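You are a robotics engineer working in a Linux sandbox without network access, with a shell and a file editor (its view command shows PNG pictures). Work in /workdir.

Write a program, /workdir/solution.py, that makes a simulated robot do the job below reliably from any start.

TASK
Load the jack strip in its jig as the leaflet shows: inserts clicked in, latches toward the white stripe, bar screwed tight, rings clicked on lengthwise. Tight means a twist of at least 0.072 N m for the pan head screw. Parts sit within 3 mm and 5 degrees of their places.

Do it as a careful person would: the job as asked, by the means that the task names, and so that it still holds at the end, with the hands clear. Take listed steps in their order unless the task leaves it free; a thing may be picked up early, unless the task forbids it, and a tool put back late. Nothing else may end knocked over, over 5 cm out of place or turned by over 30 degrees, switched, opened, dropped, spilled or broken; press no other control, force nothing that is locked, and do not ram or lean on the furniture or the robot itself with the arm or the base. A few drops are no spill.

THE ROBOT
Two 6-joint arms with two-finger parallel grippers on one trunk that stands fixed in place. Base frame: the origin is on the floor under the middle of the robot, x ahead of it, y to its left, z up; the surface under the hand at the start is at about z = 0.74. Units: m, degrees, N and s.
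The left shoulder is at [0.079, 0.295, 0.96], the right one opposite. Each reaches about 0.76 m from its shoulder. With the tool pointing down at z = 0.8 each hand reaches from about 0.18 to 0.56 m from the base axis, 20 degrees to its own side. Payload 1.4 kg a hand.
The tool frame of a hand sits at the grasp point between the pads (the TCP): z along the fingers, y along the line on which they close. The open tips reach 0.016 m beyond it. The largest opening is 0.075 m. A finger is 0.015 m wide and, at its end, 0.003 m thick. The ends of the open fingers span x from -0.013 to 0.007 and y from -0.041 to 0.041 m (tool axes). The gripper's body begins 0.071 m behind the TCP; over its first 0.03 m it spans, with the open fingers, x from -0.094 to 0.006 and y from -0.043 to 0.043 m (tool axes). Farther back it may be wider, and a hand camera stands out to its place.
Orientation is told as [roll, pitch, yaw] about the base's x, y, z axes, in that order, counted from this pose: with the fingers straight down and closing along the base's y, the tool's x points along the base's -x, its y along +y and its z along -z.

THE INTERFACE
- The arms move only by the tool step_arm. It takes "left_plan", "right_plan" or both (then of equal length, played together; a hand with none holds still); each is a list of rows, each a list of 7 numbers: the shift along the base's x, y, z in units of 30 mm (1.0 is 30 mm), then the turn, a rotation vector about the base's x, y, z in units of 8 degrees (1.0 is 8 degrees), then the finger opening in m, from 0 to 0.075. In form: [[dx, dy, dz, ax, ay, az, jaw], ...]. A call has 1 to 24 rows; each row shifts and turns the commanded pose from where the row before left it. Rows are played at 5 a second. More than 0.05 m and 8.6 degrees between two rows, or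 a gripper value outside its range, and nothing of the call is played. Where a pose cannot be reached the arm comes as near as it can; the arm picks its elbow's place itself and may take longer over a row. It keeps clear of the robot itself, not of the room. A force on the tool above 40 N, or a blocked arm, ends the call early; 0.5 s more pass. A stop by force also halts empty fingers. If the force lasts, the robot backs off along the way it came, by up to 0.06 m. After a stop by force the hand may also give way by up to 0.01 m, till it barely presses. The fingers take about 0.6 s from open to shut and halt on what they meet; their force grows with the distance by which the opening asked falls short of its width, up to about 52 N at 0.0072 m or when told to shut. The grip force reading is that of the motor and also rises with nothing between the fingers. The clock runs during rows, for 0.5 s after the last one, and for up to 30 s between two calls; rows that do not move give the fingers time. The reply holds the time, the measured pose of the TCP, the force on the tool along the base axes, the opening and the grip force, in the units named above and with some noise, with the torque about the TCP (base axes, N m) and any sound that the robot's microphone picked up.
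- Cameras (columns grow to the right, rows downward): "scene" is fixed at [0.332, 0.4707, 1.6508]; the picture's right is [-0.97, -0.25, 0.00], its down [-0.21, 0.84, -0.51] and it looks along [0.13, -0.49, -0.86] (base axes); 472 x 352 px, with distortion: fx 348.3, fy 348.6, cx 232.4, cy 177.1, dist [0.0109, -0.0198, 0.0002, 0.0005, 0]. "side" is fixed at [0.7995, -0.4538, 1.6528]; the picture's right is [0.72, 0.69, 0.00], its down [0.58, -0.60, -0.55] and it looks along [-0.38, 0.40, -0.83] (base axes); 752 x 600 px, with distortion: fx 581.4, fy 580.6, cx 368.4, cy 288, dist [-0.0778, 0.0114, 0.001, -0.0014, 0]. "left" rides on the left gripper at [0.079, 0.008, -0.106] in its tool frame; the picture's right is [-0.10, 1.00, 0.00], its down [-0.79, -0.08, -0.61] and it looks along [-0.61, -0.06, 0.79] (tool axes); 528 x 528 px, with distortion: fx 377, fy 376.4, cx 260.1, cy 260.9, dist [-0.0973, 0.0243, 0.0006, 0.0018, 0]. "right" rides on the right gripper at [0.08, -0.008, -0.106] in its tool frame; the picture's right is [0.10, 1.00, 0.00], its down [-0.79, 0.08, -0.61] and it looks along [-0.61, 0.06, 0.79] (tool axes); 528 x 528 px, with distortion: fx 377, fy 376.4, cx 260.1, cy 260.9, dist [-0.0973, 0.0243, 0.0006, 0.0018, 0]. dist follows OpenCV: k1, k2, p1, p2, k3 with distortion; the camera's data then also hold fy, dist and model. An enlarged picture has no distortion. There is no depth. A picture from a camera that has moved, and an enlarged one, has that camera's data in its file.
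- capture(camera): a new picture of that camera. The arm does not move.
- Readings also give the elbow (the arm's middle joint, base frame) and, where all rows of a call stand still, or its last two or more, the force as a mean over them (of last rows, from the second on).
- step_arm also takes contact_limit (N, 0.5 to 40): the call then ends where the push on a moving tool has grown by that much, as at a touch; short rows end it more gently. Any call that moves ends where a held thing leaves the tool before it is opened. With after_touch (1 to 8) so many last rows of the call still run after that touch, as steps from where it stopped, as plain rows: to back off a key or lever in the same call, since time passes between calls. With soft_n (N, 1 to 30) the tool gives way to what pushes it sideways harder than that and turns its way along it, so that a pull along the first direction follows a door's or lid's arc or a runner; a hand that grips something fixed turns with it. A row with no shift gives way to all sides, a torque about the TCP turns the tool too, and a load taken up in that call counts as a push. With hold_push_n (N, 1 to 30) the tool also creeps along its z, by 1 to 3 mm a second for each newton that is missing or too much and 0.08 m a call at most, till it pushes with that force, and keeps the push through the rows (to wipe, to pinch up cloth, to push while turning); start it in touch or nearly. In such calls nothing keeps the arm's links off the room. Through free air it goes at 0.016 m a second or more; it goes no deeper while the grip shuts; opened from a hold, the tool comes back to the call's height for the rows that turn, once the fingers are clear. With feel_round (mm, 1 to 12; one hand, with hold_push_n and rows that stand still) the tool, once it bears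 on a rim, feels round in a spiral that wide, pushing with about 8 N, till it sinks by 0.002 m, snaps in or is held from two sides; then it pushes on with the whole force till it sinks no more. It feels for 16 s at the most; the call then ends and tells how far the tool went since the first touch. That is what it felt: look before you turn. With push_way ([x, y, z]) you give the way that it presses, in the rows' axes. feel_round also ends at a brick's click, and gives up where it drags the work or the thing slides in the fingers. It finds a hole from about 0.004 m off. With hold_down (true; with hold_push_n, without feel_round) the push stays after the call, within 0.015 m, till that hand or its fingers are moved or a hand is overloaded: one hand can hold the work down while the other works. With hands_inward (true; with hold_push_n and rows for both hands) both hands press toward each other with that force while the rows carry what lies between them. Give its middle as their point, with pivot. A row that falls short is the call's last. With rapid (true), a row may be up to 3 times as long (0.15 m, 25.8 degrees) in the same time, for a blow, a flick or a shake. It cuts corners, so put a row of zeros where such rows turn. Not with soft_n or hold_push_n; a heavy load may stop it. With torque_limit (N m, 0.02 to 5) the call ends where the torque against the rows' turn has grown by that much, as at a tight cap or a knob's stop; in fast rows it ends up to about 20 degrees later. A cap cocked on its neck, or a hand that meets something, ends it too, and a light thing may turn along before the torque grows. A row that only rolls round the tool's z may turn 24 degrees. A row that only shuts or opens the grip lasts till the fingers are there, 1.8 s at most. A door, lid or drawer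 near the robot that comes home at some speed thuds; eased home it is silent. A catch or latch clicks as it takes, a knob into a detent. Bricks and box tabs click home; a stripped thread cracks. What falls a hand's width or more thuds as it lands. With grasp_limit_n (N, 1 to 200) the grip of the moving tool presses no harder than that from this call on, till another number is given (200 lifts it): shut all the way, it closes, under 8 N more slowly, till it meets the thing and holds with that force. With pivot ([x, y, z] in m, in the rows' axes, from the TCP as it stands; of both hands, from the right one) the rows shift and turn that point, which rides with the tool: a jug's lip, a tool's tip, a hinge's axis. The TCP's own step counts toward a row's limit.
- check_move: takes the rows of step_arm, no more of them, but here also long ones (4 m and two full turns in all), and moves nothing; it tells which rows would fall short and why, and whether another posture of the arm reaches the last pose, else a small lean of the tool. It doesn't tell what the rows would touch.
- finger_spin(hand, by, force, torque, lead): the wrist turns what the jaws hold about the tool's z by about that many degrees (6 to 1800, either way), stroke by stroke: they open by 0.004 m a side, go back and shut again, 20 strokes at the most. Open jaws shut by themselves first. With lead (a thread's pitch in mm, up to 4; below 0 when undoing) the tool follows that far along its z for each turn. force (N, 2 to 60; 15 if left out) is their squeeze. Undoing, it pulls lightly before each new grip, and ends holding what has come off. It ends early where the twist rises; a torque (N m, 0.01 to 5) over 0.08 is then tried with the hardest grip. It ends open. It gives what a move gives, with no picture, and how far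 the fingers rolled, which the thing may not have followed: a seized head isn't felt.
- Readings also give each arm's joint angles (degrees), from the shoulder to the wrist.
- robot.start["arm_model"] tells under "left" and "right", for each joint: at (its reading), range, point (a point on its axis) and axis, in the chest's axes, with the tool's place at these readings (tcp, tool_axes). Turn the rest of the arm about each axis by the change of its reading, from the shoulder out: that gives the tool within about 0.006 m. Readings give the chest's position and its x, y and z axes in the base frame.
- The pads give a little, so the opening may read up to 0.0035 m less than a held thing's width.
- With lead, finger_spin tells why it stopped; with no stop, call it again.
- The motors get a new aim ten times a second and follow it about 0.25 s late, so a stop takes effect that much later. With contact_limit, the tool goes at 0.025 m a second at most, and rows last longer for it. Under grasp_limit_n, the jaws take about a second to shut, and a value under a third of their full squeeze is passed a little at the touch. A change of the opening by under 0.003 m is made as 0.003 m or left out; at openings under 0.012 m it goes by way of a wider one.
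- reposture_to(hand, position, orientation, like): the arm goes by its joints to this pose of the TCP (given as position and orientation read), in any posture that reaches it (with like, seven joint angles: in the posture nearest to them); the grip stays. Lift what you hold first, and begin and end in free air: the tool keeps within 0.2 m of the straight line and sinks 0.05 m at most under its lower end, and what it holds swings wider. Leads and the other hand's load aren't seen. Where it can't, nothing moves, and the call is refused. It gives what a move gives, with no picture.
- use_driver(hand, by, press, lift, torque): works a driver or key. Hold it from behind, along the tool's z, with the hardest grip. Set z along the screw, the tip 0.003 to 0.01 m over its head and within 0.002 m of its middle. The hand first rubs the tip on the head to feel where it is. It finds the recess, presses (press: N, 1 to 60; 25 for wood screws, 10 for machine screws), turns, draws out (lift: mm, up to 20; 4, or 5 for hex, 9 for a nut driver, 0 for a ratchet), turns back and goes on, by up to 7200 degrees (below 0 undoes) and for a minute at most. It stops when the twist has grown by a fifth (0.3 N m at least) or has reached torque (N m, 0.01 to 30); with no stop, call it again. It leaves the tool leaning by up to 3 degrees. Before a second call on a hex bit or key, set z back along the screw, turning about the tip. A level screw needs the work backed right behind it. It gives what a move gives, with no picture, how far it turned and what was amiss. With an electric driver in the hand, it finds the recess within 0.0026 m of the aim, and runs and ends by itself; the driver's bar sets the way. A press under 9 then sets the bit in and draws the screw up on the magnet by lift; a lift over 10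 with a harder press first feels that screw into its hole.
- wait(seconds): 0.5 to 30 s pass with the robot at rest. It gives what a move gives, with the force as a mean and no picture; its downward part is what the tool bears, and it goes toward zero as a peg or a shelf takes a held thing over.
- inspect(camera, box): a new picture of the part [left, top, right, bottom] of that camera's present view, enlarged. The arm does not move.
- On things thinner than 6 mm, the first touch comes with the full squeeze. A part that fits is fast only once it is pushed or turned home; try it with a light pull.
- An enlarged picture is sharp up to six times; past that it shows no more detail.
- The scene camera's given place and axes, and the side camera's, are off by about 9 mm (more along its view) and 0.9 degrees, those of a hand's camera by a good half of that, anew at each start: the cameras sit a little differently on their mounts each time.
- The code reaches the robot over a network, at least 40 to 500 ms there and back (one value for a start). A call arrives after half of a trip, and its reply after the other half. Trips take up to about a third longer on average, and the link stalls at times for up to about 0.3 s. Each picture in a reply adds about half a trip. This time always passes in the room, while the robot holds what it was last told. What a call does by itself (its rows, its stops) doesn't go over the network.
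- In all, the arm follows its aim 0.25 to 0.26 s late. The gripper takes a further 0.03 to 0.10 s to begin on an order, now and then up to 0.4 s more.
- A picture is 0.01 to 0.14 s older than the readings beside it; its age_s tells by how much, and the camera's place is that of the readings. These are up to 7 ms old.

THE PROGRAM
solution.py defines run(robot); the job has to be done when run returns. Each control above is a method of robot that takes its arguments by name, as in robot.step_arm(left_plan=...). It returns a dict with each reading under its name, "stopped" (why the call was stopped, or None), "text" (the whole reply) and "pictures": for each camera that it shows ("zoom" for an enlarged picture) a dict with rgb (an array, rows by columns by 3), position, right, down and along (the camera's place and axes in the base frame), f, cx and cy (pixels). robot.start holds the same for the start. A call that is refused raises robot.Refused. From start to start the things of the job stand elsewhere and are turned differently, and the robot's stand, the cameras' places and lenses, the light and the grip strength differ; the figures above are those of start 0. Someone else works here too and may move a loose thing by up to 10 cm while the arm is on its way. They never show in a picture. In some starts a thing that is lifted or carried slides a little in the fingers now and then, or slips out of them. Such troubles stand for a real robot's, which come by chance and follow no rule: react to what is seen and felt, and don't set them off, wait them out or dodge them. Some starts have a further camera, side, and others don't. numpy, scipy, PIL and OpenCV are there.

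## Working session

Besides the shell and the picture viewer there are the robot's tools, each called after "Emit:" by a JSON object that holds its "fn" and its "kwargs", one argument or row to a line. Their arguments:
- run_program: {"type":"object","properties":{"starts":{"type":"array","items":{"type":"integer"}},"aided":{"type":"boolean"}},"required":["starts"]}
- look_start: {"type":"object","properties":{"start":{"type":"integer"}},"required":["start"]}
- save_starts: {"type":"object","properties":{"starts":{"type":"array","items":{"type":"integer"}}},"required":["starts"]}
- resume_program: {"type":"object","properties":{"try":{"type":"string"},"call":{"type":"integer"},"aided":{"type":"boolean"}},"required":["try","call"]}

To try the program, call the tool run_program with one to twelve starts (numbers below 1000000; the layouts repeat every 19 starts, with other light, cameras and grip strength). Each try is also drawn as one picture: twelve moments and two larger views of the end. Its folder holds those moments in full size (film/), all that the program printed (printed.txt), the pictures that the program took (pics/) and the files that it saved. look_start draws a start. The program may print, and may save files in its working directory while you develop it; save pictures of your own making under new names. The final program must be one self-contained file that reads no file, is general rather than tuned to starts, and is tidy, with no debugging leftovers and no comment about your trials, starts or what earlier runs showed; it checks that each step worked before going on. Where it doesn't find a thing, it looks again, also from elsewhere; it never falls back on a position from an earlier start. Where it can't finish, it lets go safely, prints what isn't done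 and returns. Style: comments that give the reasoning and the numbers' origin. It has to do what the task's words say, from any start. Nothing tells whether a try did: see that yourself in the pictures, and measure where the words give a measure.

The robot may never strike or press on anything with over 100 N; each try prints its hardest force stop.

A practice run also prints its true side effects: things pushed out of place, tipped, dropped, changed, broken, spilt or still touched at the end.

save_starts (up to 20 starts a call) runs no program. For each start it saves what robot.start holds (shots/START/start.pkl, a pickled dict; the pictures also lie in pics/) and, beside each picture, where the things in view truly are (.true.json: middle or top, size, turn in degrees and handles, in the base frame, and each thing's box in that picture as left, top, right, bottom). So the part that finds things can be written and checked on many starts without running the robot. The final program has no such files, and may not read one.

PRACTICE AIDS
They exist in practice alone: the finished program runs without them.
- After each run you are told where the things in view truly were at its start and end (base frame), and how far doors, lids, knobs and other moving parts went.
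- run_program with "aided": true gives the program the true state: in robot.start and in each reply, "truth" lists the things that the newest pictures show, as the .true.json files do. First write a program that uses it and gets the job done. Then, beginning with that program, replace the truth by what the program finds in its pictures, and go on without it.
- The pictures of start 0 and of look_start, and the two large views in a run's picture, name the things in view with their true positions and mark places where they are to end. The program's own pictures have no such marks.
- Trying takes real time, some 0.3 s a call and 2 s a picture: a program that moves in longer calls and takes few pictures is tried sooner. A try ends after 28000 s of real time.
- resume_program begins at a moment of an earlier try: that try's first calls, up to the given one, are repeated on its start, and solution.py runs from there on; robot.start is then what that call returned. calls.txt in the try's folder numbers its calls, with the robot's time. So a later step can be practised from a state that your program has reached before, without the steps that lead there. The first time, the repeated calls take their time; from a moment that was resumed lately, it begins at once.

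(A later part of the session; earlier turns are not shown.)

```bash
cd /workdir && cat src/00_head.py src/05_dev.py src/10_geometry.py src/20_shapes.py src/30_parts.py
```

```text
import contextlib
import copy
import itertools

import cv2
import numpy as np
from scipy.optimize import least_squares
from scipy.spatial import ConvexHull
from scipy.spatial.transform import Rotation

import pickle, time  #DEV
np.set_printoptions(suppress=True, linewidth=250, precision=2)  #DEV
U = np.array([1e3, 1e3, 1e3, 57.3, 57.3, 57.3])  #DEV
DEV = dict(lines=[], pics=[], fits=[], calls=[], clock=0.0, echo=False, n=0)  #DEV
def log(*a):  #DEV
    line = '%6.1f c%d ' % (DEV['clock'], len(DEV['calls'])) + ' '.join('%.2f' % x if isinstance(x, float) else str(x) for x in a)  #DEV
    DEV['lines'].append(line)  #DEV
    if DEV['echo']: print(line)  #DEV
def trace(arm, rows, options):  #DEV
    r = arm.reply  #DEV
    extra = [l for l in r['text'].split('\n') if not l.startswith(('left_', 'right_', 'chest', 'clock', 'left joints', 'right joints'))]  #DEV
    log('  mv', arm.side[0], rows, (arm.tool[:3, 3] * 1e3).round(1), 'lag', (gap(arm.reading, arm.command) * U).round(1), 'F', arm.force, 'T', r[arm.side + '_ft_torque'], 'jaw', arm.opening * 1e3, r[arm.side + '_grasp_force'], options or '', r['stopped'] or '', extra or '')  #DEV
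def numbered(arm, data, picture):  #DEV
    picture.number = len(DEV['pics'])  #DEV
    DEV['pics'].append(dict(call=len(DEV['calls']), side=arm.side, data={k: v for k, v in data.items() if k != 'rgb'}, camera=picture.camera, tool=arm.tool, opening=arm.opening))  #DEV
    return picture  #DEV
def noted(tag, picture, kind, frame, score, others=(), **more):  #DEV
    DEV['fits'].append(dict(tag=tag, pic=picture.number, kind=kind, frame=frame, score=score, others=[(t.kind, t.frame) for t in others], **more))  #DEV
    log('  fit', tag, 'p%d' % picture.number, kind, (gap(frame, np.eye(4)) * U).round(1), float(score), *[v for k, v in more.items() if isinstance(v, (float, str))])  #DEV
class Recorder:  #DEV
    def __init__(s, robot): s.robot, s.start, s.Refused = robot, robot.start, robot.Refused  #DEV
    def __getattr__(s, name):  #DEV
        def call(**k):  #DEV
            r = getattr(s.robot, name)(**k)  #DEV
            DEV['clock'] = r.get('clock') or DEV['clock']  #DEV
            DEV['calls'].append((name, k, dict(r, pictures={c: {a: b for a, b in p.items() if a != 'rgb'} for c, p in r.get('pictures', {}).items()})))  #DEV
            for t in r.get('truth') or []:  #DEV
                now = (t.get('centre'), t.get('yaw'), t.get('tilt'))  #DEV
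                if (t['name'], str(now)) not in DEV.setdefault('told', set()): DEV['told'].add((t['name'], str(now))); log('  TRUE', t['name'], *now)  #DEV
            return r  #DEV
        return call  #DEV
    def save(s):  #DEV
        open('log.txt', 'w').write('\n'.join(DEV['lines']) + '\n')  #DEV
        pickle.dump(dict(DEV, start=s.start), open('dev.pkl', 'wb'))  #DEV
# ---------------------------------------------------------------------------
# Poses (4 x 4 matrices, metres)
# ---------------------------------------------------------------------------

MM = 0.001
X, Y, Z = np.eye(3)
FINGERS_DOWN = np.diag([-1.0, 1.0, -1.0])   # tool axes at orientation [0, 0, 0]


def unit(v):
    return v / np.maximum(np.linalg.norm(v, axis=-1, keepdims=True), 1e-12)


def turn(vector):
    """Rotation matrix of a rotation vector."""
    return cv2.Rodrigues(np.asarray(vector, float))[0]


def turn_vector(matrix):
    return Rotation.from_matrix(matrix).as_rotvec()


def pose(rotation=None, position=(0, 0, 0)):
    out = np.eye(4)
    if rotation is not None:
        out[:3, :3] = rotation
    out[:3, 3] = position
    return out


def shift(x=0.0, y=0.0, z=0.0):
    return pose(None, (x, y, z))


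def spin(axis, degrees):
    return pose(turn(np.radians(degrees) * np.asarray(axis)))


def inverse(frame):
    return pose(frame[:3, :3].T, -frame[:3, :3].T @ frame[:3, 3])


def carry(frame, points):
    return np.asarray(points) @ frame[:3, :3].T + frame[:3, 3]


def gap(goal, frame):
    """Shift and rotation vector, in the outer axes, that take frame to goal; also for stacks of frames."""
    rotation = goal[..., :3, :3] @ np.swapaxes(frame[..., :3, :3], -1, -2)
    return np.concatenate([goal[..., :3, 3] - frame[..., :3, 3], turn_vector(rotation)], -1)


def stepped(frame, step):
    """The opposite of gap: frame after such a shift and rotation."""
    return pose(turn(step[3:]) @ frame[:3, :3], frame[:3, 3] + step[:3])


def angle_between(a, b):
    return np.degrees(np.arccos(np.clip(unit(a) @ unit(b), -1, 1)))


def lean(frame):
    return angle_between(frame[:3, 2], Z)


def heading(frame):
    return np.degrees(np.arctan2(frame[1, 0], frame[0, 0]))


def spread(mm, degrees):
    """Standard deviations of a pose; each part is one number or one for each axis."""
    return np.r_[np.broadcast_to(mm, 3) * MM, np.radians(np.broadcast_to(degrees, 3))]


# ---------------------------------------------------------------------------
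# Shapes: unions of convex pieces, given in millimetres
# ---------------------------------------------------------------------------

# Typical colours. They only tell which way the colour should change across an
# edge, so another light or colour cast does no harm.
COLOURS = {
    "table": (118, 135, 114), "black": (55, 55, 58), "white": (215, 215, 210),
    "wood": (185, 145, 85), "blue": (40, 85, 165), "yellow": (190, 160, 30),
    "red": (160, 35, 35), "green": (30, 130, 60), "brass": (165, 130, 45),
    "steel": (155, 153, 152), "orange": (215, 100, 35), "hole": (60, 60, 60),
    "shiny": (150, 150, 150), "recess": (150, 150, 150), "unknown": (110, 110, 110),
}
PAINTS = list(COLOURS)


class Piece:
    """The convex hull of some points, of one colour."""

    def __init__(self, points, paint, edges=True):
        points = np.asarray(points, float) * MM
        hull = ConvexHull(points)
        self.paint = PAINTS.index(paint)
        self.points = points[hull.vertices]
        self.planes = np.unique(hull.equations.round(7), axis=0)
        self.middle = (points.min(0) + points.max(0)) / 2
        self.radius = np.linalg.norm(points - self.middle, axis=1).max()
        # The hull comes in triangles: only sides between different planes are edges.
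        self.edges = [points[np.delete(triangle, corner)]
                      for face, triangle in enumerate(hull.simplices)
                      for corner, other in enumerate(hull.neighbors[face])
                      if edges and other > face
                      and hull.equations[face, :3] @ hull.equations[other, :3] < 0.9999]

    def cast(self, origin, rays):
        slope = rays @ self.planes[:, :3].T + 1e-15
        reach = -(self.planes[:, :3] @ origin + self.planes[:, 3]) / slope
        entries = np.where(slope < 0, reach, -np.inf)
        entry = entries.max(1)
        hit = (entry > 0) & (entry < np.where(slope > 0, reach, np.inf).min(1))
        return np.where(hit, entry, np.inf), self.planes[entries.argmax(1), :3]


class Lettering:
    """White print on the plane z = 0, from a mask whose rows run along x and columns along y."""

    def __init__(self, mask, corner, step):
        self.paint = PAINTS.index("white")
        self.mask, self.corner, self.step = mask, np.array(corner) * MM, step * MM
        self.height = 0.2 * MM   # the print is on a thin label
        self.edges = []
        for contour in cv2.findContours(mask, cv2.RETR_LIST, cv2.CHAIN_APPROX_NONE)[0]:
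            flat = cv2.approxPolyDP(contour, 0.1 / step, True)[:, 0, ::-1] * self.step + self.corner
            loop = np.c_[flat, np.full(len(flat), self.height)]
            self.edges += list(np.stack([loop, np.roll(loop, 1, 0)], 1))
        self.points = np.vstack(self.edges)
        self.middle = self.points.mean(0)
        self.radius = np.linalg.norm(self.points - self.middle, axis=1).max()

    def cast(self, origin, rays):
        reach = (self.height - origin[2]) / (rays[:, 2] + 1e-15)
        cells = ((origin[:2] + reach[:, None] * rays[:, :2] - self.corner) / self.step).round()
        cells = np.clip(cells, 0, np.array(self.mask.shape) - 1).astype(int)
        hit = (reach > 0) & (self.mask[cells[:, 0], cells[:, 1]] > 0)
        return np.where(hit, reach, np.inf), np.tile(Z, (len(rays), 1))


class Shape:
    def __init__(self, pieces):
        self.pieces = pieces
        self.edges = np.array([edge for piece in pieces for edge in piece.edges])
        self.points = np.vstack([piece.points for piece in pieces])
        self.middles = np.array([piece.middle for piece in pieces])
        self.radii = np.array([piece.radius for piece in pieces])

    def cloud(self, spacing):
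        """Points along all edges."""
        return np.vstack([np.linspace(a, b, int(np.linalg.norm(b - a) / spacing) + 2) for a, b in self.edges])

    def cast(self, origin, rays):
        """Distance, paint and face normal where unit rays first meet the shape."""
        distance = np.full(len(rays), np.inf)
        paint = np.zeros(len(rays), int)
        normal = np.zeros((len(rays), 3))
        to_middles = self.middles - origin
        # Only the rays through a piece's bounding ball need the full test.
        passing = (to_middles @ rays.T) ** 2 > ((to_middles ** 2).sum(1) - self.radii ** 2)[:, None]
        for index in np.flatnonzero(passing.any(1)):
            near = np.flatnonzero(passing[index])
            reach, facing = self.pieces[index].cast(origin, rays[near])
            first = reach < distance[near]
            distance[near[first]], normal[near[first]] = reach[first], facing[first]
            paint[near[first]] = self.pieces[index].paint
        return distance, paint, normal


def block(xs, ys, zs, bevel=0.0):
    """Corner points of a box whose edges are bevelled."""
    corners = np.array(list(itertools.product(xs, ys, zs)), float)
    inward = np.sign(corners.mean(0) - corners) * bevel
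    return np.vstack([corners + inward * (1 - axis) for axis in np.eye(3)])


def prism(outline, zs):
    return [(x, y, z) for x, y in outline for z in zs]


def lathe(profile, sides=16, at=(0, 0), phase=0.0):
    """Points of a turned part; profile lists (radius, z)."""
    angles = 2 * np.pi * (np.arange(sides) + phase) / sides
    return [(at[0] + r * np.cos(a), at[1] + r * np.sin(a), z) for r, z in profile for a in angles]


def pierced(xs, ys, at, profile, paint, sides=16, phase=0.0):
    """A plate round a hole, as convex sectors; profile lists the hole's (radius, z)."""
    heights = [min(z for _, z in profile), max(z for _, z in profile)]
    low, high = np.array([min(xs), min(ys)]) - at, np.array([max(xs), max(ys)]) - at
    corners = np.array(list(itertools.product(xs, ys))) - np.array(at, float)
    pieces = []
    for k in range(sides):
        angles = 2 * np.pi * (np.array([k, k + 1]) + phase) / sides
        ways = np.c_[np.cos(angles), np.sin(angles)] + 1e-12
        rim = [way * np.where(way > 0, high / way, low / way).min() for way in ways]
        rim += [c for c in corners if (np.arctan2(c[1], c[0]) - angles[0]) % (2 * np.pi) < 2 * np.pi / sides]
        wall = [(*(at + r * way), z) for way in ways for r, z in profile]
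        pieces.append(Piece(wall + prism(np.add(rim, at), heights), paint))
    return pieces


# ---------------------------------------------------------------------------
# The parts. All sizes were measured by fitting these shapes to close-up
# pictures; the ports' pitch sets the scale.
# ---------------------------------------------------------------------------

# The leaflet: the colour for each of the ports 1 to 10, and the order in which they go in.
LOADING = ("blue", "yellow", "white", "blue", "green", "red", "blue", "white", "yellow", "green")
INSERT_ORDER = ("blue", "red", "yellow", "green", "white")

COUNTS = {"bar": 1, "screw": 2, "ring": 2, "holder": 2, **{colour: LOADING.count(colour) for colour in LOADING}}

LENGTHS = {"bar": 238.8, "holder": 100.0}
PITCH = 19.5
PORTS = [(4.5 - port) * PITCH for port in range(10)]
POST = 112.0            # from the strip's middle to each screw
POCKET_FLOOR = 35.3     # the bar rests this high above the plate
NOSE = 7.4              # an insert enters its port this deep
INSERT_TOPS = {"blue": 29.45, "yellow": 29.45, "red": 29.45, "green": 31.5, "white": 19.45}
BAR_HEIGHT, BAR_TAB = 11.0, 3.0
RING_HOLE = 48.6        # from the bar's middle to each ring
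SCREW_HEAD, SCREW_SHANK = 4.1, 9.85
THREAD = 34.0           # a screw's tip meets the thread this high above the plate
RING_PEG = 7.0
FINGERTIP = 12.8        # beyond the tool's origin, as pictures show it
PAD = 16.0              # the pads touch this far beyond it, as the robot's description says
WIDE_OPEN = 0.075

# The port numbers as pen strokes, in tenths of a millimetre to the right and upward.
DIGITS = {
    "1": "-17,20 1,29 0,-27 | -17,-27 17,-27",
    "2": "-18,20 -9,28 6,28 14,19 11,6 -15,-17 -21,-27 16,-28",
    "3": "-18,20 -6,29 11,26 15,10 -3,0 16,-10 13,-26 -7,-30 -19,-19",
    "4": "9,-29 10,29 3,28 -24,-14 20,-15",
    "5": "13,28 -16,28 -18,2 3,7 16,-2 13,-23 -5,-29 -20,-19",
    "6": "13,23 2,29 -13,24 -20,0 -13,-25 1,-30 14,-23 15,-2 2,5 -16,-2",
    "7": "-20,29 17,28 -2,-5 -9,-29",
    "8": "-6,-1 -19,17 -9,29 10,28 16,15 6,5 -19,-7 -15,-27 8,-30 18,-15 5,4",
    "9": "-17,-22 -5,-30 11,-24 18,1 11,25 -4,29 -18,21 -16,-3 7,-6 12,10",
    "0": "-2,29 -14,23 -17,-2 -13,-24 1,-30 13,-22 16,0 13,22 3,29",
}


def port_numbers():
    """Without its numbers the strip looks the same when shifted by one port."""
    corner, step = np.array([-22.0, -100.0]), 0.05
    mask = np.zeros((220, 4000), np.uint8)
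    for port, y in enumerate(PORTS):
        number = str(port + 1)
        for place, digit in enumerate(number):
            middle = np.array([-16.75, y - 5.0 * (place - (len(number) - 1) / 2)])
            for stroke in DIGITS[digit].split("|"):
                right, up = np.array([point.split(",") for point in stroke.split()], float).T / 10
                cells = (np.c_[up, -right] + middle - corner) / step
                cv2.polylines(mask, [cells[:, ::-1].round().astype(np.int32)], False, 1, int(1.2 / step))
    return Lettering(mask, corner, step)


def make_strip():
    """Origin: top middle of the plate; x toward the stripe, y toward port 1. With its jig."""
    lead, half_x, half_y, cut = 0.9, 8.17, 7.41, 3.14   # a port, its chamfer and its two keyed corners
    wall = ((lead, 0), (0, -lead), (0, -8))
    pieces = [port_numbers(),
              Piece(block((14.95, 20.7), (-100.15, 100.15), (-1, 0.05)), "white"),
              Piece(block((-42.65, 42.65), (-150, 150), (-28, -8), 2.5), "wood")]
    for above, below in zip([None] + PORTS, PORTS + [None]):
        rib = [(101.8, 0), (101.8, -8)] if above is None else [(above - half_y - out, z) for out, z in wall]
        rib += [(-101.8, 0), (-101.8, -8)] if below is None else [(below + half_y + out, z) for out, z in wall]
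        pieces.append(Piece([(x, y, z) for x in (-12, 12) for y, z in rib], "black"))
    for s in (-1, 1):
        rail = [(22, 0), (22, -8)] + [(half_x + out, z) for out, z in wall]
        pieces.append(Piece([(s * x, y, z) for y in (-101.8, 101.8) for x, z in rail], "black"))
        for y in PORTS:
            key = [(u - half_x, y + s * (half_y - v), z) for out, z in wall
                   for far in [cut + 1.5 - 1.414 * out] for u, v in ((-1.5, -1.5), (far, -1.5), (-1.5, far))]
            pieces.append(Piece(key, "black"))
        floor, top = POCKET_FLOOR, POCKET_FLOOR + 4
        end = [(block((-22, 22), (101.8, 127), (-8, -2)), "black"),
               (block((-11.75, 11.75), (POST - 7.9, POST + 7.9), (-8, 30.4), 1), "black"),
               (block((-12, 12), (POST - 8, POST + 11.4), (29.4, floor)), "black"),
               ([(x, POST + y, z) for x in (-12, 12) for y, z in
                 ((11.4, floor), (11.4, top), (9.4, top), (7.9, top - 1.5), (7.9, floor))], "black"),
               (block((-35, 35), (127.4, 145), (-10, -0.8), 1.2), "wood"),
               (block((-12, 12), (150, 172), (-28, -24)), "unknown")]   # the bracket that holds the jig down
        for t in (-1, 1):
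            end += [([(t * x, POST + y, z) for y in (-8, 7.9) for x, z in
                      ((12, floor), (12, top), (9.85, top), (8.35, top - 1.5), (8.35, floor))], "black"),
                    (block((t * 22.5, t * 35), (102, 127.4), (-10, -0.8), 1.2), "wood")]
        pieces += [Piece(np.multiply(points, (1, s, 1)), paint) for points, paint in end]
    return Shape(pieces)


def make_insert(colour):
    """Origin: middle of the nose's underside; x toward the latch."""
    top = INSERT_TOPS[colour]
    nose = [(x, s * y) for x, y in ((8.05, 7.25), (-5.05, 7.25), (-8.05, 4.25)) for s in (-1, 1)]
    latch = [(x, y, z) for y in (-4.5, 4.5) for x, z in ((9.5, 8.4), (10.8, 8.4), (11.85, 18), (9.5, 18))]
    pieces = [Piece(block((-10.5, 10.5), (-8.2, 8.2), (NOSE, top), 1), colour),
              Piece(prism(nose, (0, NOSE + 1)), colour), Piece(latch, colour)]
    if colour == "white":       # coax coupler: nut, barrel and core
        pieces += [Piece(lathe([(6.5, top - 1), (6.5, 21.6), (5.7, 22.4)], 6, phase=0.5), "brass"),
                   Piece(lathe([(4.7, top), (4.7, 32.15), (3.5, 33.35)], 10, phase=0.5), "brass"),
                   Piece(lathe([(3.06, top), (3.06, 33.55)], 10, phase=0.5), "white")]
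    for s in (-1, 1):
        if colour == "green":   # fibre coupler: two dust caps
            pieces.append(Piece(block((-4.06, 4.06), (s * 0.7, s * 6.3), (top - 1, 32.6), 0.4), "white"))
        elif colour != "white":  # jack: two rows of teeth
            pieces += [Piece(block((x - 1.55, x + 1.55), (s * 2.9, s * 7.9), (top - 1, 30.25), 0.45), "white")
                       for x in np.arange(-2, 3) * 4.2]
            pieces.append(Piece(block((-8.4, 8.4), (s * 3.1, s * 7.7), (top - 1, 29.55)), "black"))
    return Shape(pieces)


def make_bar():
    """Origin: middle of the underside; y along the bar."""
    square = [(1.414 * half, z) for half, z in ((3.27, 0), (3.27, BAR_HEIGHT - 1), (4.27, BAR_HEIGHT))]
    round_hole = [(3.0, 0), (3.0, BAR_TAB - 0.7), (3.7, BAR_TAB)]
    pieces = []
    for s in (-1, 1):
        pieces += pierced((-8.05, 8.05), (s * 99.7, s * 119.4), (0, s * POST), round_hole, "steel", 12)
        pieces += pierced((-8.05, 8.05), (0, s * 99.7), (0, s * RING_HOLE), square, "steel", 4, 0.5)
        pieces.append(Piece(lathe(square[:2], 4, (0, s * RING_HOLE), 0.5), "hole"))   # its walls look dark
    return Shape(pieces)


def make_ring():
    """Origin: tip of the peg; x along the ring."""
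    boxes = [((-15, 15), (-6, 6), (0, 4.1)), ((-3.1, 3.1), (-3.1, 3.1), (-RING_PEG, 2))]
    for s in (-1, 1):
        boxes += [((s * 15, s * 11.05), (-6, 6), (4.1, 22.25)), ((s * 15, s * 1.55), (-6, 6), (22.25, 26.2))]
    return Shape([Piece(block(*box, 0.93) + RING_PEG * Z, "orange") for box in boxes])


def make_screw():
    """Origin: the tip."""
    neck, top = SCREW_SHANK, SCREW_SHANK + SCREW_HEAD
    return Shape([Piece(lathe([(4.56, neck), (4.56, top - 1.1), (3.65, top)], 20), "shiny"),
                  Piece(lathe([(2.87, neck + 1), (2.87, top + 0.01)], 20), "recess"),
                  Piece(lathe([(2.5, 1), (2.5, neck + 1)]), "shiny"),
                  Piece(lathe([(1.75, 0), (2.1, 1)]), "shiny")])


def make_holder():
    """The block that holds the rings or the screws. Origin: middle of its top; y along it."""
    return Shape([Piece(block((-17, 17), (-50, 50), (-11, 0), 0.3), "wood"),
                  Piece(block((-17, 17), (-72, 72), (-15.5, -10)), "unknown")])   # its foot and brackets


def finger_pieces(opening, paint):
    """In the tool's frame. The side toward the camera is straight, the back slopes at 45 degrees."""
    def section(up, thick, back_thick, inset=0.0):
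        inner, z = opening / MM / 2 - 0.76 + 0.066 * up, FINGERTIP - up
        front, back = 7.0 - 0.033 * up - inset, -5.1 - 1.0 * up
        return [(front, inner, z), (front, inner + thick - 0.7, z), (front - 0.7, inner + thick, z),
                (back, inner, z), (back, inner + back_thick, z)]

    knee = section(24.1, 6.7, 5)
    halves = section(0, 3.1, 3.1, 0.5) + section(0.5, 3.6, 3.6) + knee, knee + section(66, 22.6, 10)
    return [Piece(np.multiply(half, (1, s, 1)), paint) for half in halves for s in (-1, 1)]


def make_hand(opening):
    """What the hand hides from its own camera."""
    body = Piece(block((-94, 6), (-90, 90), (-101, -50)), "unknown")
    return Shape(finger_pieces(opening, "unknown") + [body])


SHAPES = {colour: make_insert(colour) for colour in INSERT_TOPS}
SHAPES.update(strip=make_strip(), bar=make_bar(), ring=make_ring(), screw=make_screw(), holder=make_holder(),
              fingers=Shape(finger_pieces(WIDE_OPEN, "black")))
```

```bash
cd /workdir && cat src/40_vision.py src/45_colours.py src/50_arm.py
```

```text
# ---------------------------------------------------------------------------
# Fitting shapes to pictures by their edges
# ---------------------------------------------------------------------------

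def tones(rgb):
    """Log brightness and two log colour ratios: differences in them survive a change of light."""
    r, g, b = np.moveaxis(np.log(np.asarray(rgb, np.float32) + 20), -1, 0)   # 20 tames dark grain
    return np.stack([(r + g + b) / 3, r - g, (r + g) / 2 - b], -1).astype(np.float32)


PAINT_TONES = tones(list(COLOURS.values()))


class Picture:
    """A picture without distortion, its camera's frame, and the (shape, frame) of what blocks its view."""

    def __init__(self, data, camera, blinds=()):
        self.rgb, self.f = data["rgb"], data["f"]
        self.centre = np.array([data["cx"], data["cy"]])
        self.size = np.array(self.rgb.shape[1::-1])
        self.tones = tones(cv2.GaussianBlur(self.rgb.astype(np.float32), (0, 0), 0.7))
        self.camera, self.blinds = camera, list(blinds)

    @property
    def eye(self):
        return self.camera[:3, 3]

    def pixels(self, points):
        seen = carry(inverse(self.camera), points)
        return seen[..., :2] / np.maximum(seen[..., 2:], 1e-3) * self.f + self.centre

    def span(self, point, length):
        """How many pixels a length covers at a point."""
        return length * self.f / np.linalg.norm(point - self.eye)

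    def holds(self, pixels):
        return (pixels > 3).all(-1) & (pixels < self.size - 4).all(-1)

    def rays(self, pixels):
        flat = (np.asarray(pixels, float) - self.centre) / self.f
        return unit(np.concatenate([flat, np.ones_like(flat[..., :1])], -1)) @ self.camera[:3, :3].T

    def places(self, pixels, height):
        """Where the rays through pixels cross a level plane."""
        rays = self.rays(pixels)
        return self.eye + rays * (height - self.eye[2]) / np.minimum(rays[..., 2:], -1e-3)

    def sample(self, pixels):
        return cv2.remap(self.tones, pixels.astype(np.float32), None, cv2.INTER_LINEAR,
                         borderMode=cv2.BORDER_REPLICATE)


def cast_all(things, origin, rays):
    """Distance, paint and normal where rays first meet any of the (shape, frame) things."""
    distance, paint, normal = np.full(len(rays), 9.0), np.zeros(len(rays), int), np.zeros((len(rays), 3))
    for shape, frame in things:
        d, p, n = shape.cast(carry(inverse(frame), origin), rays @ frame[:3, :3])
        first = d < distance
        distance[first], paint[first], normal[first] = d[first], p[first], n[first]
    return distance, paint, normal


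class Outline:
    """Points on those edges of a shape that a picture should show, given what else is in view."""

    def __init__(self, picture, shape, frame, others=(), spacing=5.0):
        ends = picture.pixels(carry(frame, shape.edges))
        counts = np.minimum(np.linalg.norm(ends[:, 1] - ends[:, 0], axis=1) / spacing + 0.6, 600).astype(int)
        edge = np.repeat(np.arange(len(counts)), counts)
        share = (np.arange(len(edge)) - (np.cumsum(counts) - counts)[edge] + 0.5) / counts[edge]
        points = shape.edges[edge, 0] + share[:, None] * (shape.edges[edge, 1] - shape.edges[edge, 0])
        seen = carry(frame, points)
        pixels = picture.pixels(seen)
        inside = picture.holds(pixels)
        edge, points, seen, pixels = edge[inside], points[inside], seen[inside], pixels[inside]
        ahead = seen + 1e-4 * unit(shape.edges[edge, 1] - shape.edges[edge, 0]) @ frame[:3, :3].T
        across = unit(picture.pixels(ahead) - pixels)[:, ::-1] * (1, -1)
        # One ray at the point tells whether it is hidden, one to each side what meets there.
        rays = picture.rays(np.vstack([pixels, pixels - 0.4 * across, pixels + 0.4 * across]))
        distance, paint, normal = cast_all([(shape, frame), *others, *picture.blinds], picture.eye, rays)
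        distance, paint, normal = distance.reshape(3, -1), paint.reshape(3, -1), normal.reshape(3, -1, 3)
        border = paint[1] != paint[2]
        crease = (normal[1] * normal[2]).sum(1) < 0.8
        keep = (distance[0] > np.linalg.norm(seen - picture.eye, axis=1) - 0.1 * MM) & (border | crease)
        keep &= (paint != PAINTS.index("unknown")).all(0)
        self.points, self.pixels, self.across = points[keep], pixels[keep], across[keep]
        # A mirroring face may be lighter or darker than its neighbour, but is hardly ever the same.
        self.shiny = (paint[1:, keep] == PAINTS.index("shiny")).any(0)
        self.border = border[keep] | self.shiny
        self.edge = edge[keep]  #DEV
        self.change = unit(PAINT_TONES[paint[2, keep]] - PAINT_TONES[paint[1, keep]])

    def evidence(self, slopes):
        """From 0 to 1: how much colour slopes across the outline (points x places x 3) look like it."""
        strength = np.linalg.norm(slopes, axis=-1)
        agreement = np.einsum("npc,nc->np", slopes, self.change) / (strength + 1e-6)
        # A crease shows only as the light happens to fall, so it counts less than a change of colour.
        weight = np.where(self.border[:, None], np.clip(0.25 + 1.25 * agreement, 0, 1),
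                          0.5 * (slopes[..., 0] / (strength + 1e-6)) ** 2)
        return np.maximum(weight, self.shiny[:, None]) * strength / (strength + 0.12)

    def profiles(self, picture, reach):
        """Offsets in pixels across the outline, and the evidence for an edge at each."""
        offsets = np.arange(-reach - 1, reach + 1.01, 0.5)
        line = self.pixels[:, None] + offsets[:, None] * self.across[:, None]
        along = (self.across[:, ::-1] * (1, -1))[:, None]
        values = sum(picture.sample(line + k * along) for k in (-1.5, 0, 1.5)) / 3
        slopes = values[:, 4:] - values[:, :-4]
        # Only the crest of a slope is an edge: without this a strong edge would be several pixels wide.
        strength = np.linalg.norm(slopes, axis=-1)
        crest = strength / (cv2.dilate(strength, np.ones((1, 7), np.uint8)) + 1e-6)
        return offsets[2:-2], self.evidence(slopes) * crest ** 6


class Fit:
    """The frame near a guess at which a shape's edges lie on those of a picture.

    loose holds the guess's standard deviations along and about the world's axes, or is their
    covariance. score is the mean evidence on the colour borders, weight the inverse covariance
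    that the picture alone gives.
    """

    def __init__(self, picture, shape, guess, loose, others=(), reaches=(10, 4), start=None):
        self.frame = guess if start is None else start
        self.score, self.count, self.weight = 0.0, 0, np.zeros((6, 6))
        for reach in reaches:
            self.outline = Outline(picture, shape, self.frame, others)
            if self.outline.border.sum() < 8:
                self.score = 0.0
                return
            self._settle(picture, guess, np.linalg.inv(loose if loose.ndim == 2 else np.diag(loose ** 2)), reach)

    def _settle(self, picture, guess, prior, reach):
        outline = self.outline
        offsets, evidence = outline.profiles(picture, reach)
        # Each point is drawn to the edges near it; "near" narrows from round to round.
        for width in np.geomspace(reach / 2, 0.7, 12):
            now = ((picture.pixels(carry(self.frame, outline.points)) - outline.pixels) * outline.across).sum(1)
            nearness = np.exp(-0.5 * ((offsets - now[:, None]) / width) ** 2)
            pull = evidence ** 2 * nearness
            total = pull.sum(1) + 1e-9
            miss = pull @ offsets / total - now
            trust = total / (total + 0.3)
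            seen = carry(inverse(picture.camera) @ self.frame, outline.points)
            slope = np.c_[outline.across, -(outline.across * seen[:, :2]).sum(1) / seen[:, 2]]
            slope = slope * (picture.f / seen[:, 2:]) @ picture.camera[:3, :3].T
            jacobian = np.c_[slope, np.cross(outline.points @ self.frame[:3, :3].T, slope)]
            # Neighbouring points err together, so each counts as if it were good to 3 widths only.
            weighted = jacobian.T * trust / (3 * width) ** 2
            self.weight = weighted @ jacobian
            step = np.linalg.solve(self.weight + prior, weighted @ miss + prior @ gap(guess, self.frame))
            self.frame = stepped(self.frame, step)
        self.support = (evidence * np.exp(-0.5 * ((offsets - now[:, None]) / 1.2) ** 2)).max(1)
        self.score = self.support[outline.border].mean()
        self.count = int(outline.border.sum())


def slide(picture, shape, guess, reach, others=()):
    """The guess moved across the line of sight, by up to reach pixels, to where it matches best."""
    outline = Outline(picture, shape, guess, others, spacing=8.0)
    chosen = np.flatnonzero(outline.border)
    if len(chosen) < 8:
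        return guess, 0.0
    chosen = chosen[np.linspace(0, len(chosen) - 1, min(len(chosen), 250)).astype(int)]
    outline.border, outline.shiny, outline.change = outline.border[chosen], outline.shiny[chosen], outline.change[chosen]
    stride = max(1.5, reach / 16)
    steps = np.arange(-(reach // stride), reach // stride + 1) * stride
    moves = np.array(list(itertools.product(steps, steps)))
    soft = cv2.GaussianBlur(picture.tones, (0, 0), 0.5 * stride)
    places = outline.pixels[chosen, None] + moves
    side = stride * outline.across[chosen, None]
    before, after = (cv2.remap(soft, (places + k * side).astype(np.float32), None, cv2.INTER_LINEAR,
                               borderMode=cv2.BORDER_REPLICATE) for k in (-1, 1))
    scores = outline.evidence(after - before).mean(0)
    middle = outline.pixels[chosen].mean(0)
    old, new = picture.rays([middle, middle + moves[scores.argmax()]])
    distance = np.linalg.norm(carry(guess, outline.points[chosen].mean(0)) - picture.eye)
    return shift(*(new - old) * distance) @ guess, scores.max()


# Range of hue in degrees and least saturation of each paint once the light is evened out.
HUES = {"red": (-15, 14, 0.45), "orange": (17, 29, 0.55), "wood": (30, 41, 0.35), "yellow": (43, 60, 0.6),
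        "green": (122, 150, 0.4), "blue": (200, 240, 0.4)}


def paint_masks(picture, table_colour):
    """Which pixels show which paint. The table serves as the reference for brightness and colour cast."""
    even = cv2.GaussianBlur(picture.rgb.astype(np.float32), (0, 0), 1) * COLOURS["table"] / table_colour
    hue, saturation, value = np.moveaxis(cv2.cvtColor(even.astype(np.float32), cv2.COLOR_RGB2HSV), -1, 0)
    lit = value > 35
    masks = {paint: ((hue - low) % 360 < high - low) & (saturation > least) & lit
             for paint, (low, high, least) in HUES.items()}
    masks["table"] = (abs(hue - 110) < 30) & (saturation > 0.09) & (saturation < 0.32) & lit
    masks["white"] = masks["steel"] = masks["shiny"] = (saturation < 0.22) & ~masks["table"] & (value > 75)
    return masks


def blobs(picture, mask, height):
    """Middle, length, width (mm) and bearing (degrees) of each patch of a mask, taken to lie at a height."""
    mask = cv2.morphologyEx(mask.astype(np.uint8), cv2.MORPH_OPEN, np.ones((3, 3)))
    mask = cv2.morphologyEx(mask, cv2.MORPH_CLOSE, np.ones((7, 7)))
    for contour in cv2.findContours(mask, cv2.RETR_EXTERNAL, cv2.CHAIN_APPROX_SIMPLE)[0]:
        rim = picture.places(contour[:, 0], height)[:, :2] / MM
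        middle, sides, angle = cv2.minAreaRect(rim.astype(np.float32))
        yield np.r_[np.array(middle) * MM, height], max(sides), min(sides), angle + 90 * (sides[0] < sides[1])


def silhouette(picture, things, margin):
    """The pixels that (shape, frame) things cover, widened by margin pixels."""
    mask = np.zeros(picture.rgb.shape[:2], np.uint8)
    for shape, frame in things:
        for piece in shape.pieces:
            corners = np.clip(picture.pixels(carry(frame, piece.points)), -9999, 9999)
            cv2.fillConvexPoly(mask, cv2.convexHull(corners.round().astype(np.int32)), 1)
    return cv2.dilate(mask, np.ones((2 * margin + 1,) * 2)) > 0


def best_fit(picture, shape, guesses, reach, loose, others=(), tries=3):
    """The best fit near any of several rough guesses, each up to reach pixels off."""
    slid = sorted((slide(picture, shape, guess, reach, others) for guess in guesses), key=lambda pair: -pair[1])
    fits = [Fit(picture, shape, slide(picture, shape, guess, 16, others)[0], loose, others, (16, 8, 4))
            for guess, _ in slid[:tries]]
    return max(fits, key=lambda fit: fit.score)


# ---------------------------------------------------------------------------
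# The arms. The world's frame is the strip's: each arm learns from pictures of
# the strip where it stands and how far its readings are off.
# ---------------------------------------------------------------------------

TABLE = -28 * MM                # the jig holds the plate this far above the table
TABLE_IN_BASE = 0.74            # from the robot's description
JOINTS = [0, 1, 3, 4, 5, 6]     # the third of the seven angles belongs to no joint
ROW_UNITS = spread(30, 8)
LAG = spread((9, 9, 13), 2)     # a tool that trails its aim by more is held up by something


class Trouble(Exception):
    """A step did not work."""


def squared(frame):
    """A frame whose axes were given with few digits, made square again."""
    return pose(turn(turn_vector(frame[:3, :3])), frame[:3, 3])


def camera_frame(data):
    return squared(pose(np.array([data["right"], data["down"], data["along"]]).T, data["position"]))


class Chain:
    """An arm's joints as the robot describes them. Works on stacks of postures and frames."""

    def __init__(self, start, side):
        model = start["arm_model"][side]
        chest = pose(np.array(start["chest axes"]).T, start["chest position"])
        self.zero = np.radians(model["at"])[JOINTS]
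        self.limits = np.radians(model["range"])[JOINTS].T
        self.limits[0, 2] = np.radians(29)   # with a straighter elbow the arm shakes by a centimetre
        self.tool = squared(chest @ pose(np.array(model["tool_axes"]).T, model["tcp"]))
        self.points = carry(chest, model["point"])[JOINTS]
        self.axes = unit(np.array(model["axis"])[JOINTS] @ chest[:3, :3].T)
        self.twists = np.zeros((6, 4, 4))
        self.twists[:, :3, :3] = np.cross(np.eye(3), self.axes[:, None])
        self.twists[:, :3, 3] = np.cross(self.points, self.axes)

    def forward(self, angles):
        """The tool's frames and their Jacobians."""
        frames, axes, points = np.tile(np.eye(4), (len(angles), 1, 1)), [], []
        for twist, axis, point, angle in zip(self.twists, self.axes, self.points, (angles - self.zero).T):
            axes.append(frames[:, :3, :3] @ axis)
            points.append(frames[:, :3, :3] @ point + frames[:, :3, 3])
            angle = angle[:, None, None]
            frames = frames @ (np.eye(4) + np.sin(angle) * twist + (1 - np.cos(angle)) * (twist @ twist))
        frames = frames @ self.tool
        columns = np.concatenate([np.cross(axes, frames[:, :3, 3] - np.array(points)), axes], -1)
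        return frames, np.moveaxis(columns, 0, -1)

    def solve(self, goals, limits):
        """The postures within limits that come nearest to the goals, and whether they reach them."""
        angles = np.tile(np.radians([0.0, 30, 80, 60, 90, 0]), (len(goals), 1))   # hand down, elbow up
        scale = np.array([1, 1, 1, 0.2, 0.2, 0.2])   # a radian counts as the hand's length
        open_ = np.arange(len(goals))
        for _ in range(24):
            if not len(open_):
                break
            now = angles[open_]
            frames, jacobians = self.forward(now)
            misses = (gap(goals[open_], frames) * scale)[..., None]
            slopes = np.swapaxes(jacobians, 1, 2) * scale
            # Damping that grows with the miss keeps the search calm where a goal is out of reach.
            damping = (1e-5 + 0.05 * (misses ** 2).sum(1, keepdims=True)) * np.eye(6)
            for _ in range(2):   # the second time without the joints that would pass their limits
                steps = np.linalg.solve(slopes @ np.swapaxes(slopes, 1, 2) + damping, slopes @ misses)[..., 0]
                slopes *= np.where(steps > 0, now < limits[1], now > limits[0])[..., None]
            steps *= np.minimum(1, 0.5 / (np.abs(steps).max(1, keepdims=True) + 1e-12))
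            angles[open_] = np.clip(now + steps, *limits)
            open_ = open_[np.linalg.norm(misses, axis=(1, 2)) > 0.03 * MM]
        return angles, ~np.isin(np.arange(len(goals)), open_)


class Arm:
    # What is unknown about an arm, with the spread that each part was seen to have: the
    # strip's pose in the base frame, the zeros of the joints, and the camera's seat on the hand.
    DOUBTS = np.r_[spread((1000, 1000, 10), (0.4, 0.4, 1000)),
                   np.radians([0.5, 0.5, 0.5, 4, 2, 3]), spread(5, 0.4)]

    def __init__(self, robot, side):
        self.robot, self.side = robot, side
        self.outward = 1 if side == "left" else -1
        self.chain = Chain(robot.start, side)
        self._note(robot.start)
        self.command, self.jaw = self.reading, WIDE_OPEN
        self.clicked = False
        self.lens = robot.start["pictures"][side]
        self.given_mount = inverse(self.reading) @ camera_frame(self.lens)
        self.sightings, self.finger_sighting = [], None
        self.expected = np.r_[0, 0, TABLE_IN_BASE - TABLE, np.zeros(15)]
        self._assume(self.expected)

    # --- where the hand truly is

    def _assume(self, errors):
        self.errors = errors
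        self.stand = inverse(stepped(pose(turn(errors[5] * Z)), np.r_[errors[:5], 0]))
        self.offsets = errors[6:12]
        self.mount = stepped(self.given_mount, errors[12:])

    def _angles(self, read_frame):
        return self.chain.solve(read_frame[None], self.chain.limits + [[-0.3], [0.3]])[0][0]   # soft joints overshoot

    def placed(self, angles):
        """The true tool frames for postures as the motors read them."""
        return self.stand @ self.chain.forward(angles + self.offsets)[0]

    def postures(self, frames):
        """Motor angles for true tool frames, and the degrees left to the nearest limit (below 0: no way)."""
        angles, reached = self.chain.solve(inverse(self.stand) @ np.array(frames), self.chain.limits + self.offsets)
        angles = angles - self.offsets
        slack = np.minimum(angles - self.chain.limits[0], self.chain.limits[1] - angles).min(1)
        return angles, np.where(reached, np.degrees(slack), -90)

    def reaches(self, frames, slack):
        return (self.postures(frames)[1] > slack).all()

    @property
    def tool(self):
        return self.placed(self._angles(self.reading)[None])[0]

    @property
    def aim(self):
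        """Where the tool would be if the soft joints followed their command exactly."""
        return self.placed(self._angles(self.command)[None])[0]

    def anchor(self, error=None):
        """Takes out an error that a picture has shown at this posture; with none, goes back to the calibration."""
        if error is None:
            self._assume(self.errors)
        else:
            self.stand = inverse(error) @ self.stand

    def learn_fingers(self, picture, fit):
        self.finger_sighting = inverse(picture.camera) @ fit.frame
        self._calibrate()

    def learn_strip(self, picture, fit):
        # Play in the joints leaves about 0.7 mm and 0.13 degrees that no calibration explains.
        covariance = np.linalg.inv(fit.weight + np.eye(6)) + np.diag(spread(0.7, 0.13) ** 2)
        self.sightings.append((self._angles(self.reading), inverse(picture.camera) @ fit.frame,
                               np.linalg.inv(np.linalg.cholesky(covariance))))
        if len(self.sightings) == 1:
            strip = inverse(self.stand) @ fit.frame
            self.errors = np.r_[strip[:3, 3], 0, 0, np.arctan2(strip[1, 0], strip[0, 0]), self.errors[6:]]
        self._calibrate()

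    def _calibrate(self):
        def misses(errors):
            self._assume(errors)
            parts = [(errors - self.expected) / self.DOUBTS]
            if self.finger_sighting is not None:   # the fingers are fitted to about 0.3 mm
                parts.append((self.mount @ self.finger_sighting)[:3, 3] / (0.3 * MM))
            if self.sightings:
                angles, strips, scales = map(np.array, zip(*self.sightings))
                parts.append(scales @ gap(self.placed(angles) @ self.mount @ strips, np.eye(4))[..., None])
            return np.concatenate([part.ravel() for part in parts])

        self._assume(least_squares(misses, self.errors, loss="soft_l1", f_scale=2, max_nfev=40).x)
        log('calib', self.side, len(self.sightings), self.errors[:6] * U, np.degrees(self.offsets), self.errors[12:] * U, 'worst', np.abs(misses(self.errors)).max().round(1))  #DEV

    # --- moving

    def _note(self, reply):
        rotation = Rotation.from_euler("xyz", reply[f"{self.side}_orientation"], degrees=True).as_matrix()
        self.reading = pose(rotation @ FINGERS_DOWN, reply[f"{self.side}_position"])
        self.opening = reply[f"{self.side}_opening"]
        self.force = np.array(reply[f"{self.side}_contact_force"])
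        self.reply = reply

    def play(self, angles, jaw=None, pace=40, rest=0, **options):
        """Moves through postures, at most pace mm a row. Tells whether it got to the end."""
        self.jaw = self.jaw if jaw is None else float(np.clip(jaw, 0, WIDE_OPEN))
        rows = []
        for frame in self.chain.forward(np.clip(angles, *self.chain.limits))[0]:
            step = gap(frame, self.command)
            count = int(max(np.linalg.norm(step[:3]) / (pace * MM), np.linalg.norm(step[3:] / ROW_UNITS[3:]))) + 1
            rows += [[*(step / count / ROW_UNITS).tolist(), self.jaw]] * count
            self.command = frame
        rows += [[0.0] * 6 + [self.jaw]] * rest
        for first in range(0, len(rows), 24):
            self._note(self.robot.step_arm(**{f"{self.side}_plan": rows[first:first + 24]}, **options))
            self.clicked |= "snap" in self.reply["text"]
            trace(self, len(rows), options)  #DEV
            if self.reply["stopped"] or "out of reach" in self.reply["text"]:
                self.command = self.reading   # a call that ends early leaves the command where the tool is
                return False
        return True

    def move(self, frame, **options):
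        """Aims the tool at a true frame, along a straight line."""
        return self.play(self.postures([frame])[0], **options)

    def correct(self, frame, **options):
        """Changes the aim by what the tool lacks to a frame. Joints that stick and slip overshoot
        small steps by about as much again, so the first 2 mm and 0.6 degrees count half."""
        miss = gap(frame, self.tool)
        aim = stepped(self.aim, miss - np.clip(miss, -spread(2, 0.6), spread(2, 0.6)) / 2)
        return self.move(stepped(frame, np.clip(gap(aim, frame), -LAG, LAG)), **options)

    def settle(self, frame, within, tries=6):
        """Corrects till the tool is within so many millimetres of a frame, along its own axes."""
        for _ in range(tries):
            if (abs(carry(inverse(frame), self.tool[:3, 3])) < np.multiply(within, MM)).all():
                break
            self.correct(frame, pace=5)

    def rise(self, height, **options):
        return self.move(shift(z=height) @ self.aim, **options)

    def feel_in(self, force):
        """Feels round for a hole below and pushes home. The robot then leaves its command where the
        tool has got to, or, if it found nothing, 5 mm lower."""
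        unfinished = self.move(self.aim, rest=10, hold_push_n=force, push_way=[0, 0, -1], feel_round=3)
        self.command = shift(z=-5 * MM * unfinished) @ self.reading

    def reset_aim(self):
        """Rows only add to the robot's command; this sets it. For use in free air."""
        position, orientation, like = (self.reply[f"{self.side}_{name}"]
                                       for name in ("position", "orientation", "joint angles"))
        self._note(self.reply)
        with contextlib.suppress(self.robot.Refused):   # at the very end of its reach the old command has to do
            reply = self.robot.reposture_to(hand=self.side, position=position, orientation=orientation, like=like)
            self.command = self.reading
            self._note(reply)
            trace(self, 0, 'reset')  #DEV

    def grip(self, jaw, **options):
        return self.move(self.aim, jaw=jaw, **options)

    # --- looking

    def look(self, point=None, width=None, past_fingers=True):
        """A picture about width metres wide at a point, or of the whole view."""
        box = [0, 0, *(np.array(self.lens["rgb"].shape[1::-1]) - 1)]
        if point is not None:
            seen = carry(inverse(self.tool @ self.mount), point)
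            flat = seen[:2] / seen[2]
            flat *= 1 + self.lens["dist"][0] * min(flat @ flat, 1)
            half = np.clip(width / seen[2] * self.lens["f"], box[2] / 6, box[2]) / 2   # sharp up to six times
            middle = np.clip(flat * self.lens["f"] + (self.lens["cx"], self.lens["cy"]), half, np.array(box[2:]) - half)
            box = [*(middle - half), *(middle + half)]
        data = self.robot.inspect(camera=self.side, box=[int(round(edge)) for edge in box])["pictures"]["zoom"]
        self.reading = camera_frame(data) @ inverse(self.given_mount)   # the arm may have crept since
        tool = self.tool
        blinds = [(make_hand(self.opening), tool)] if past_fingers else []
        return numbered(self, data, Picture(data, tool @ self.mount, blinds))  #DEV
        return Picture(data, tool @ self.mount, blinds)
```

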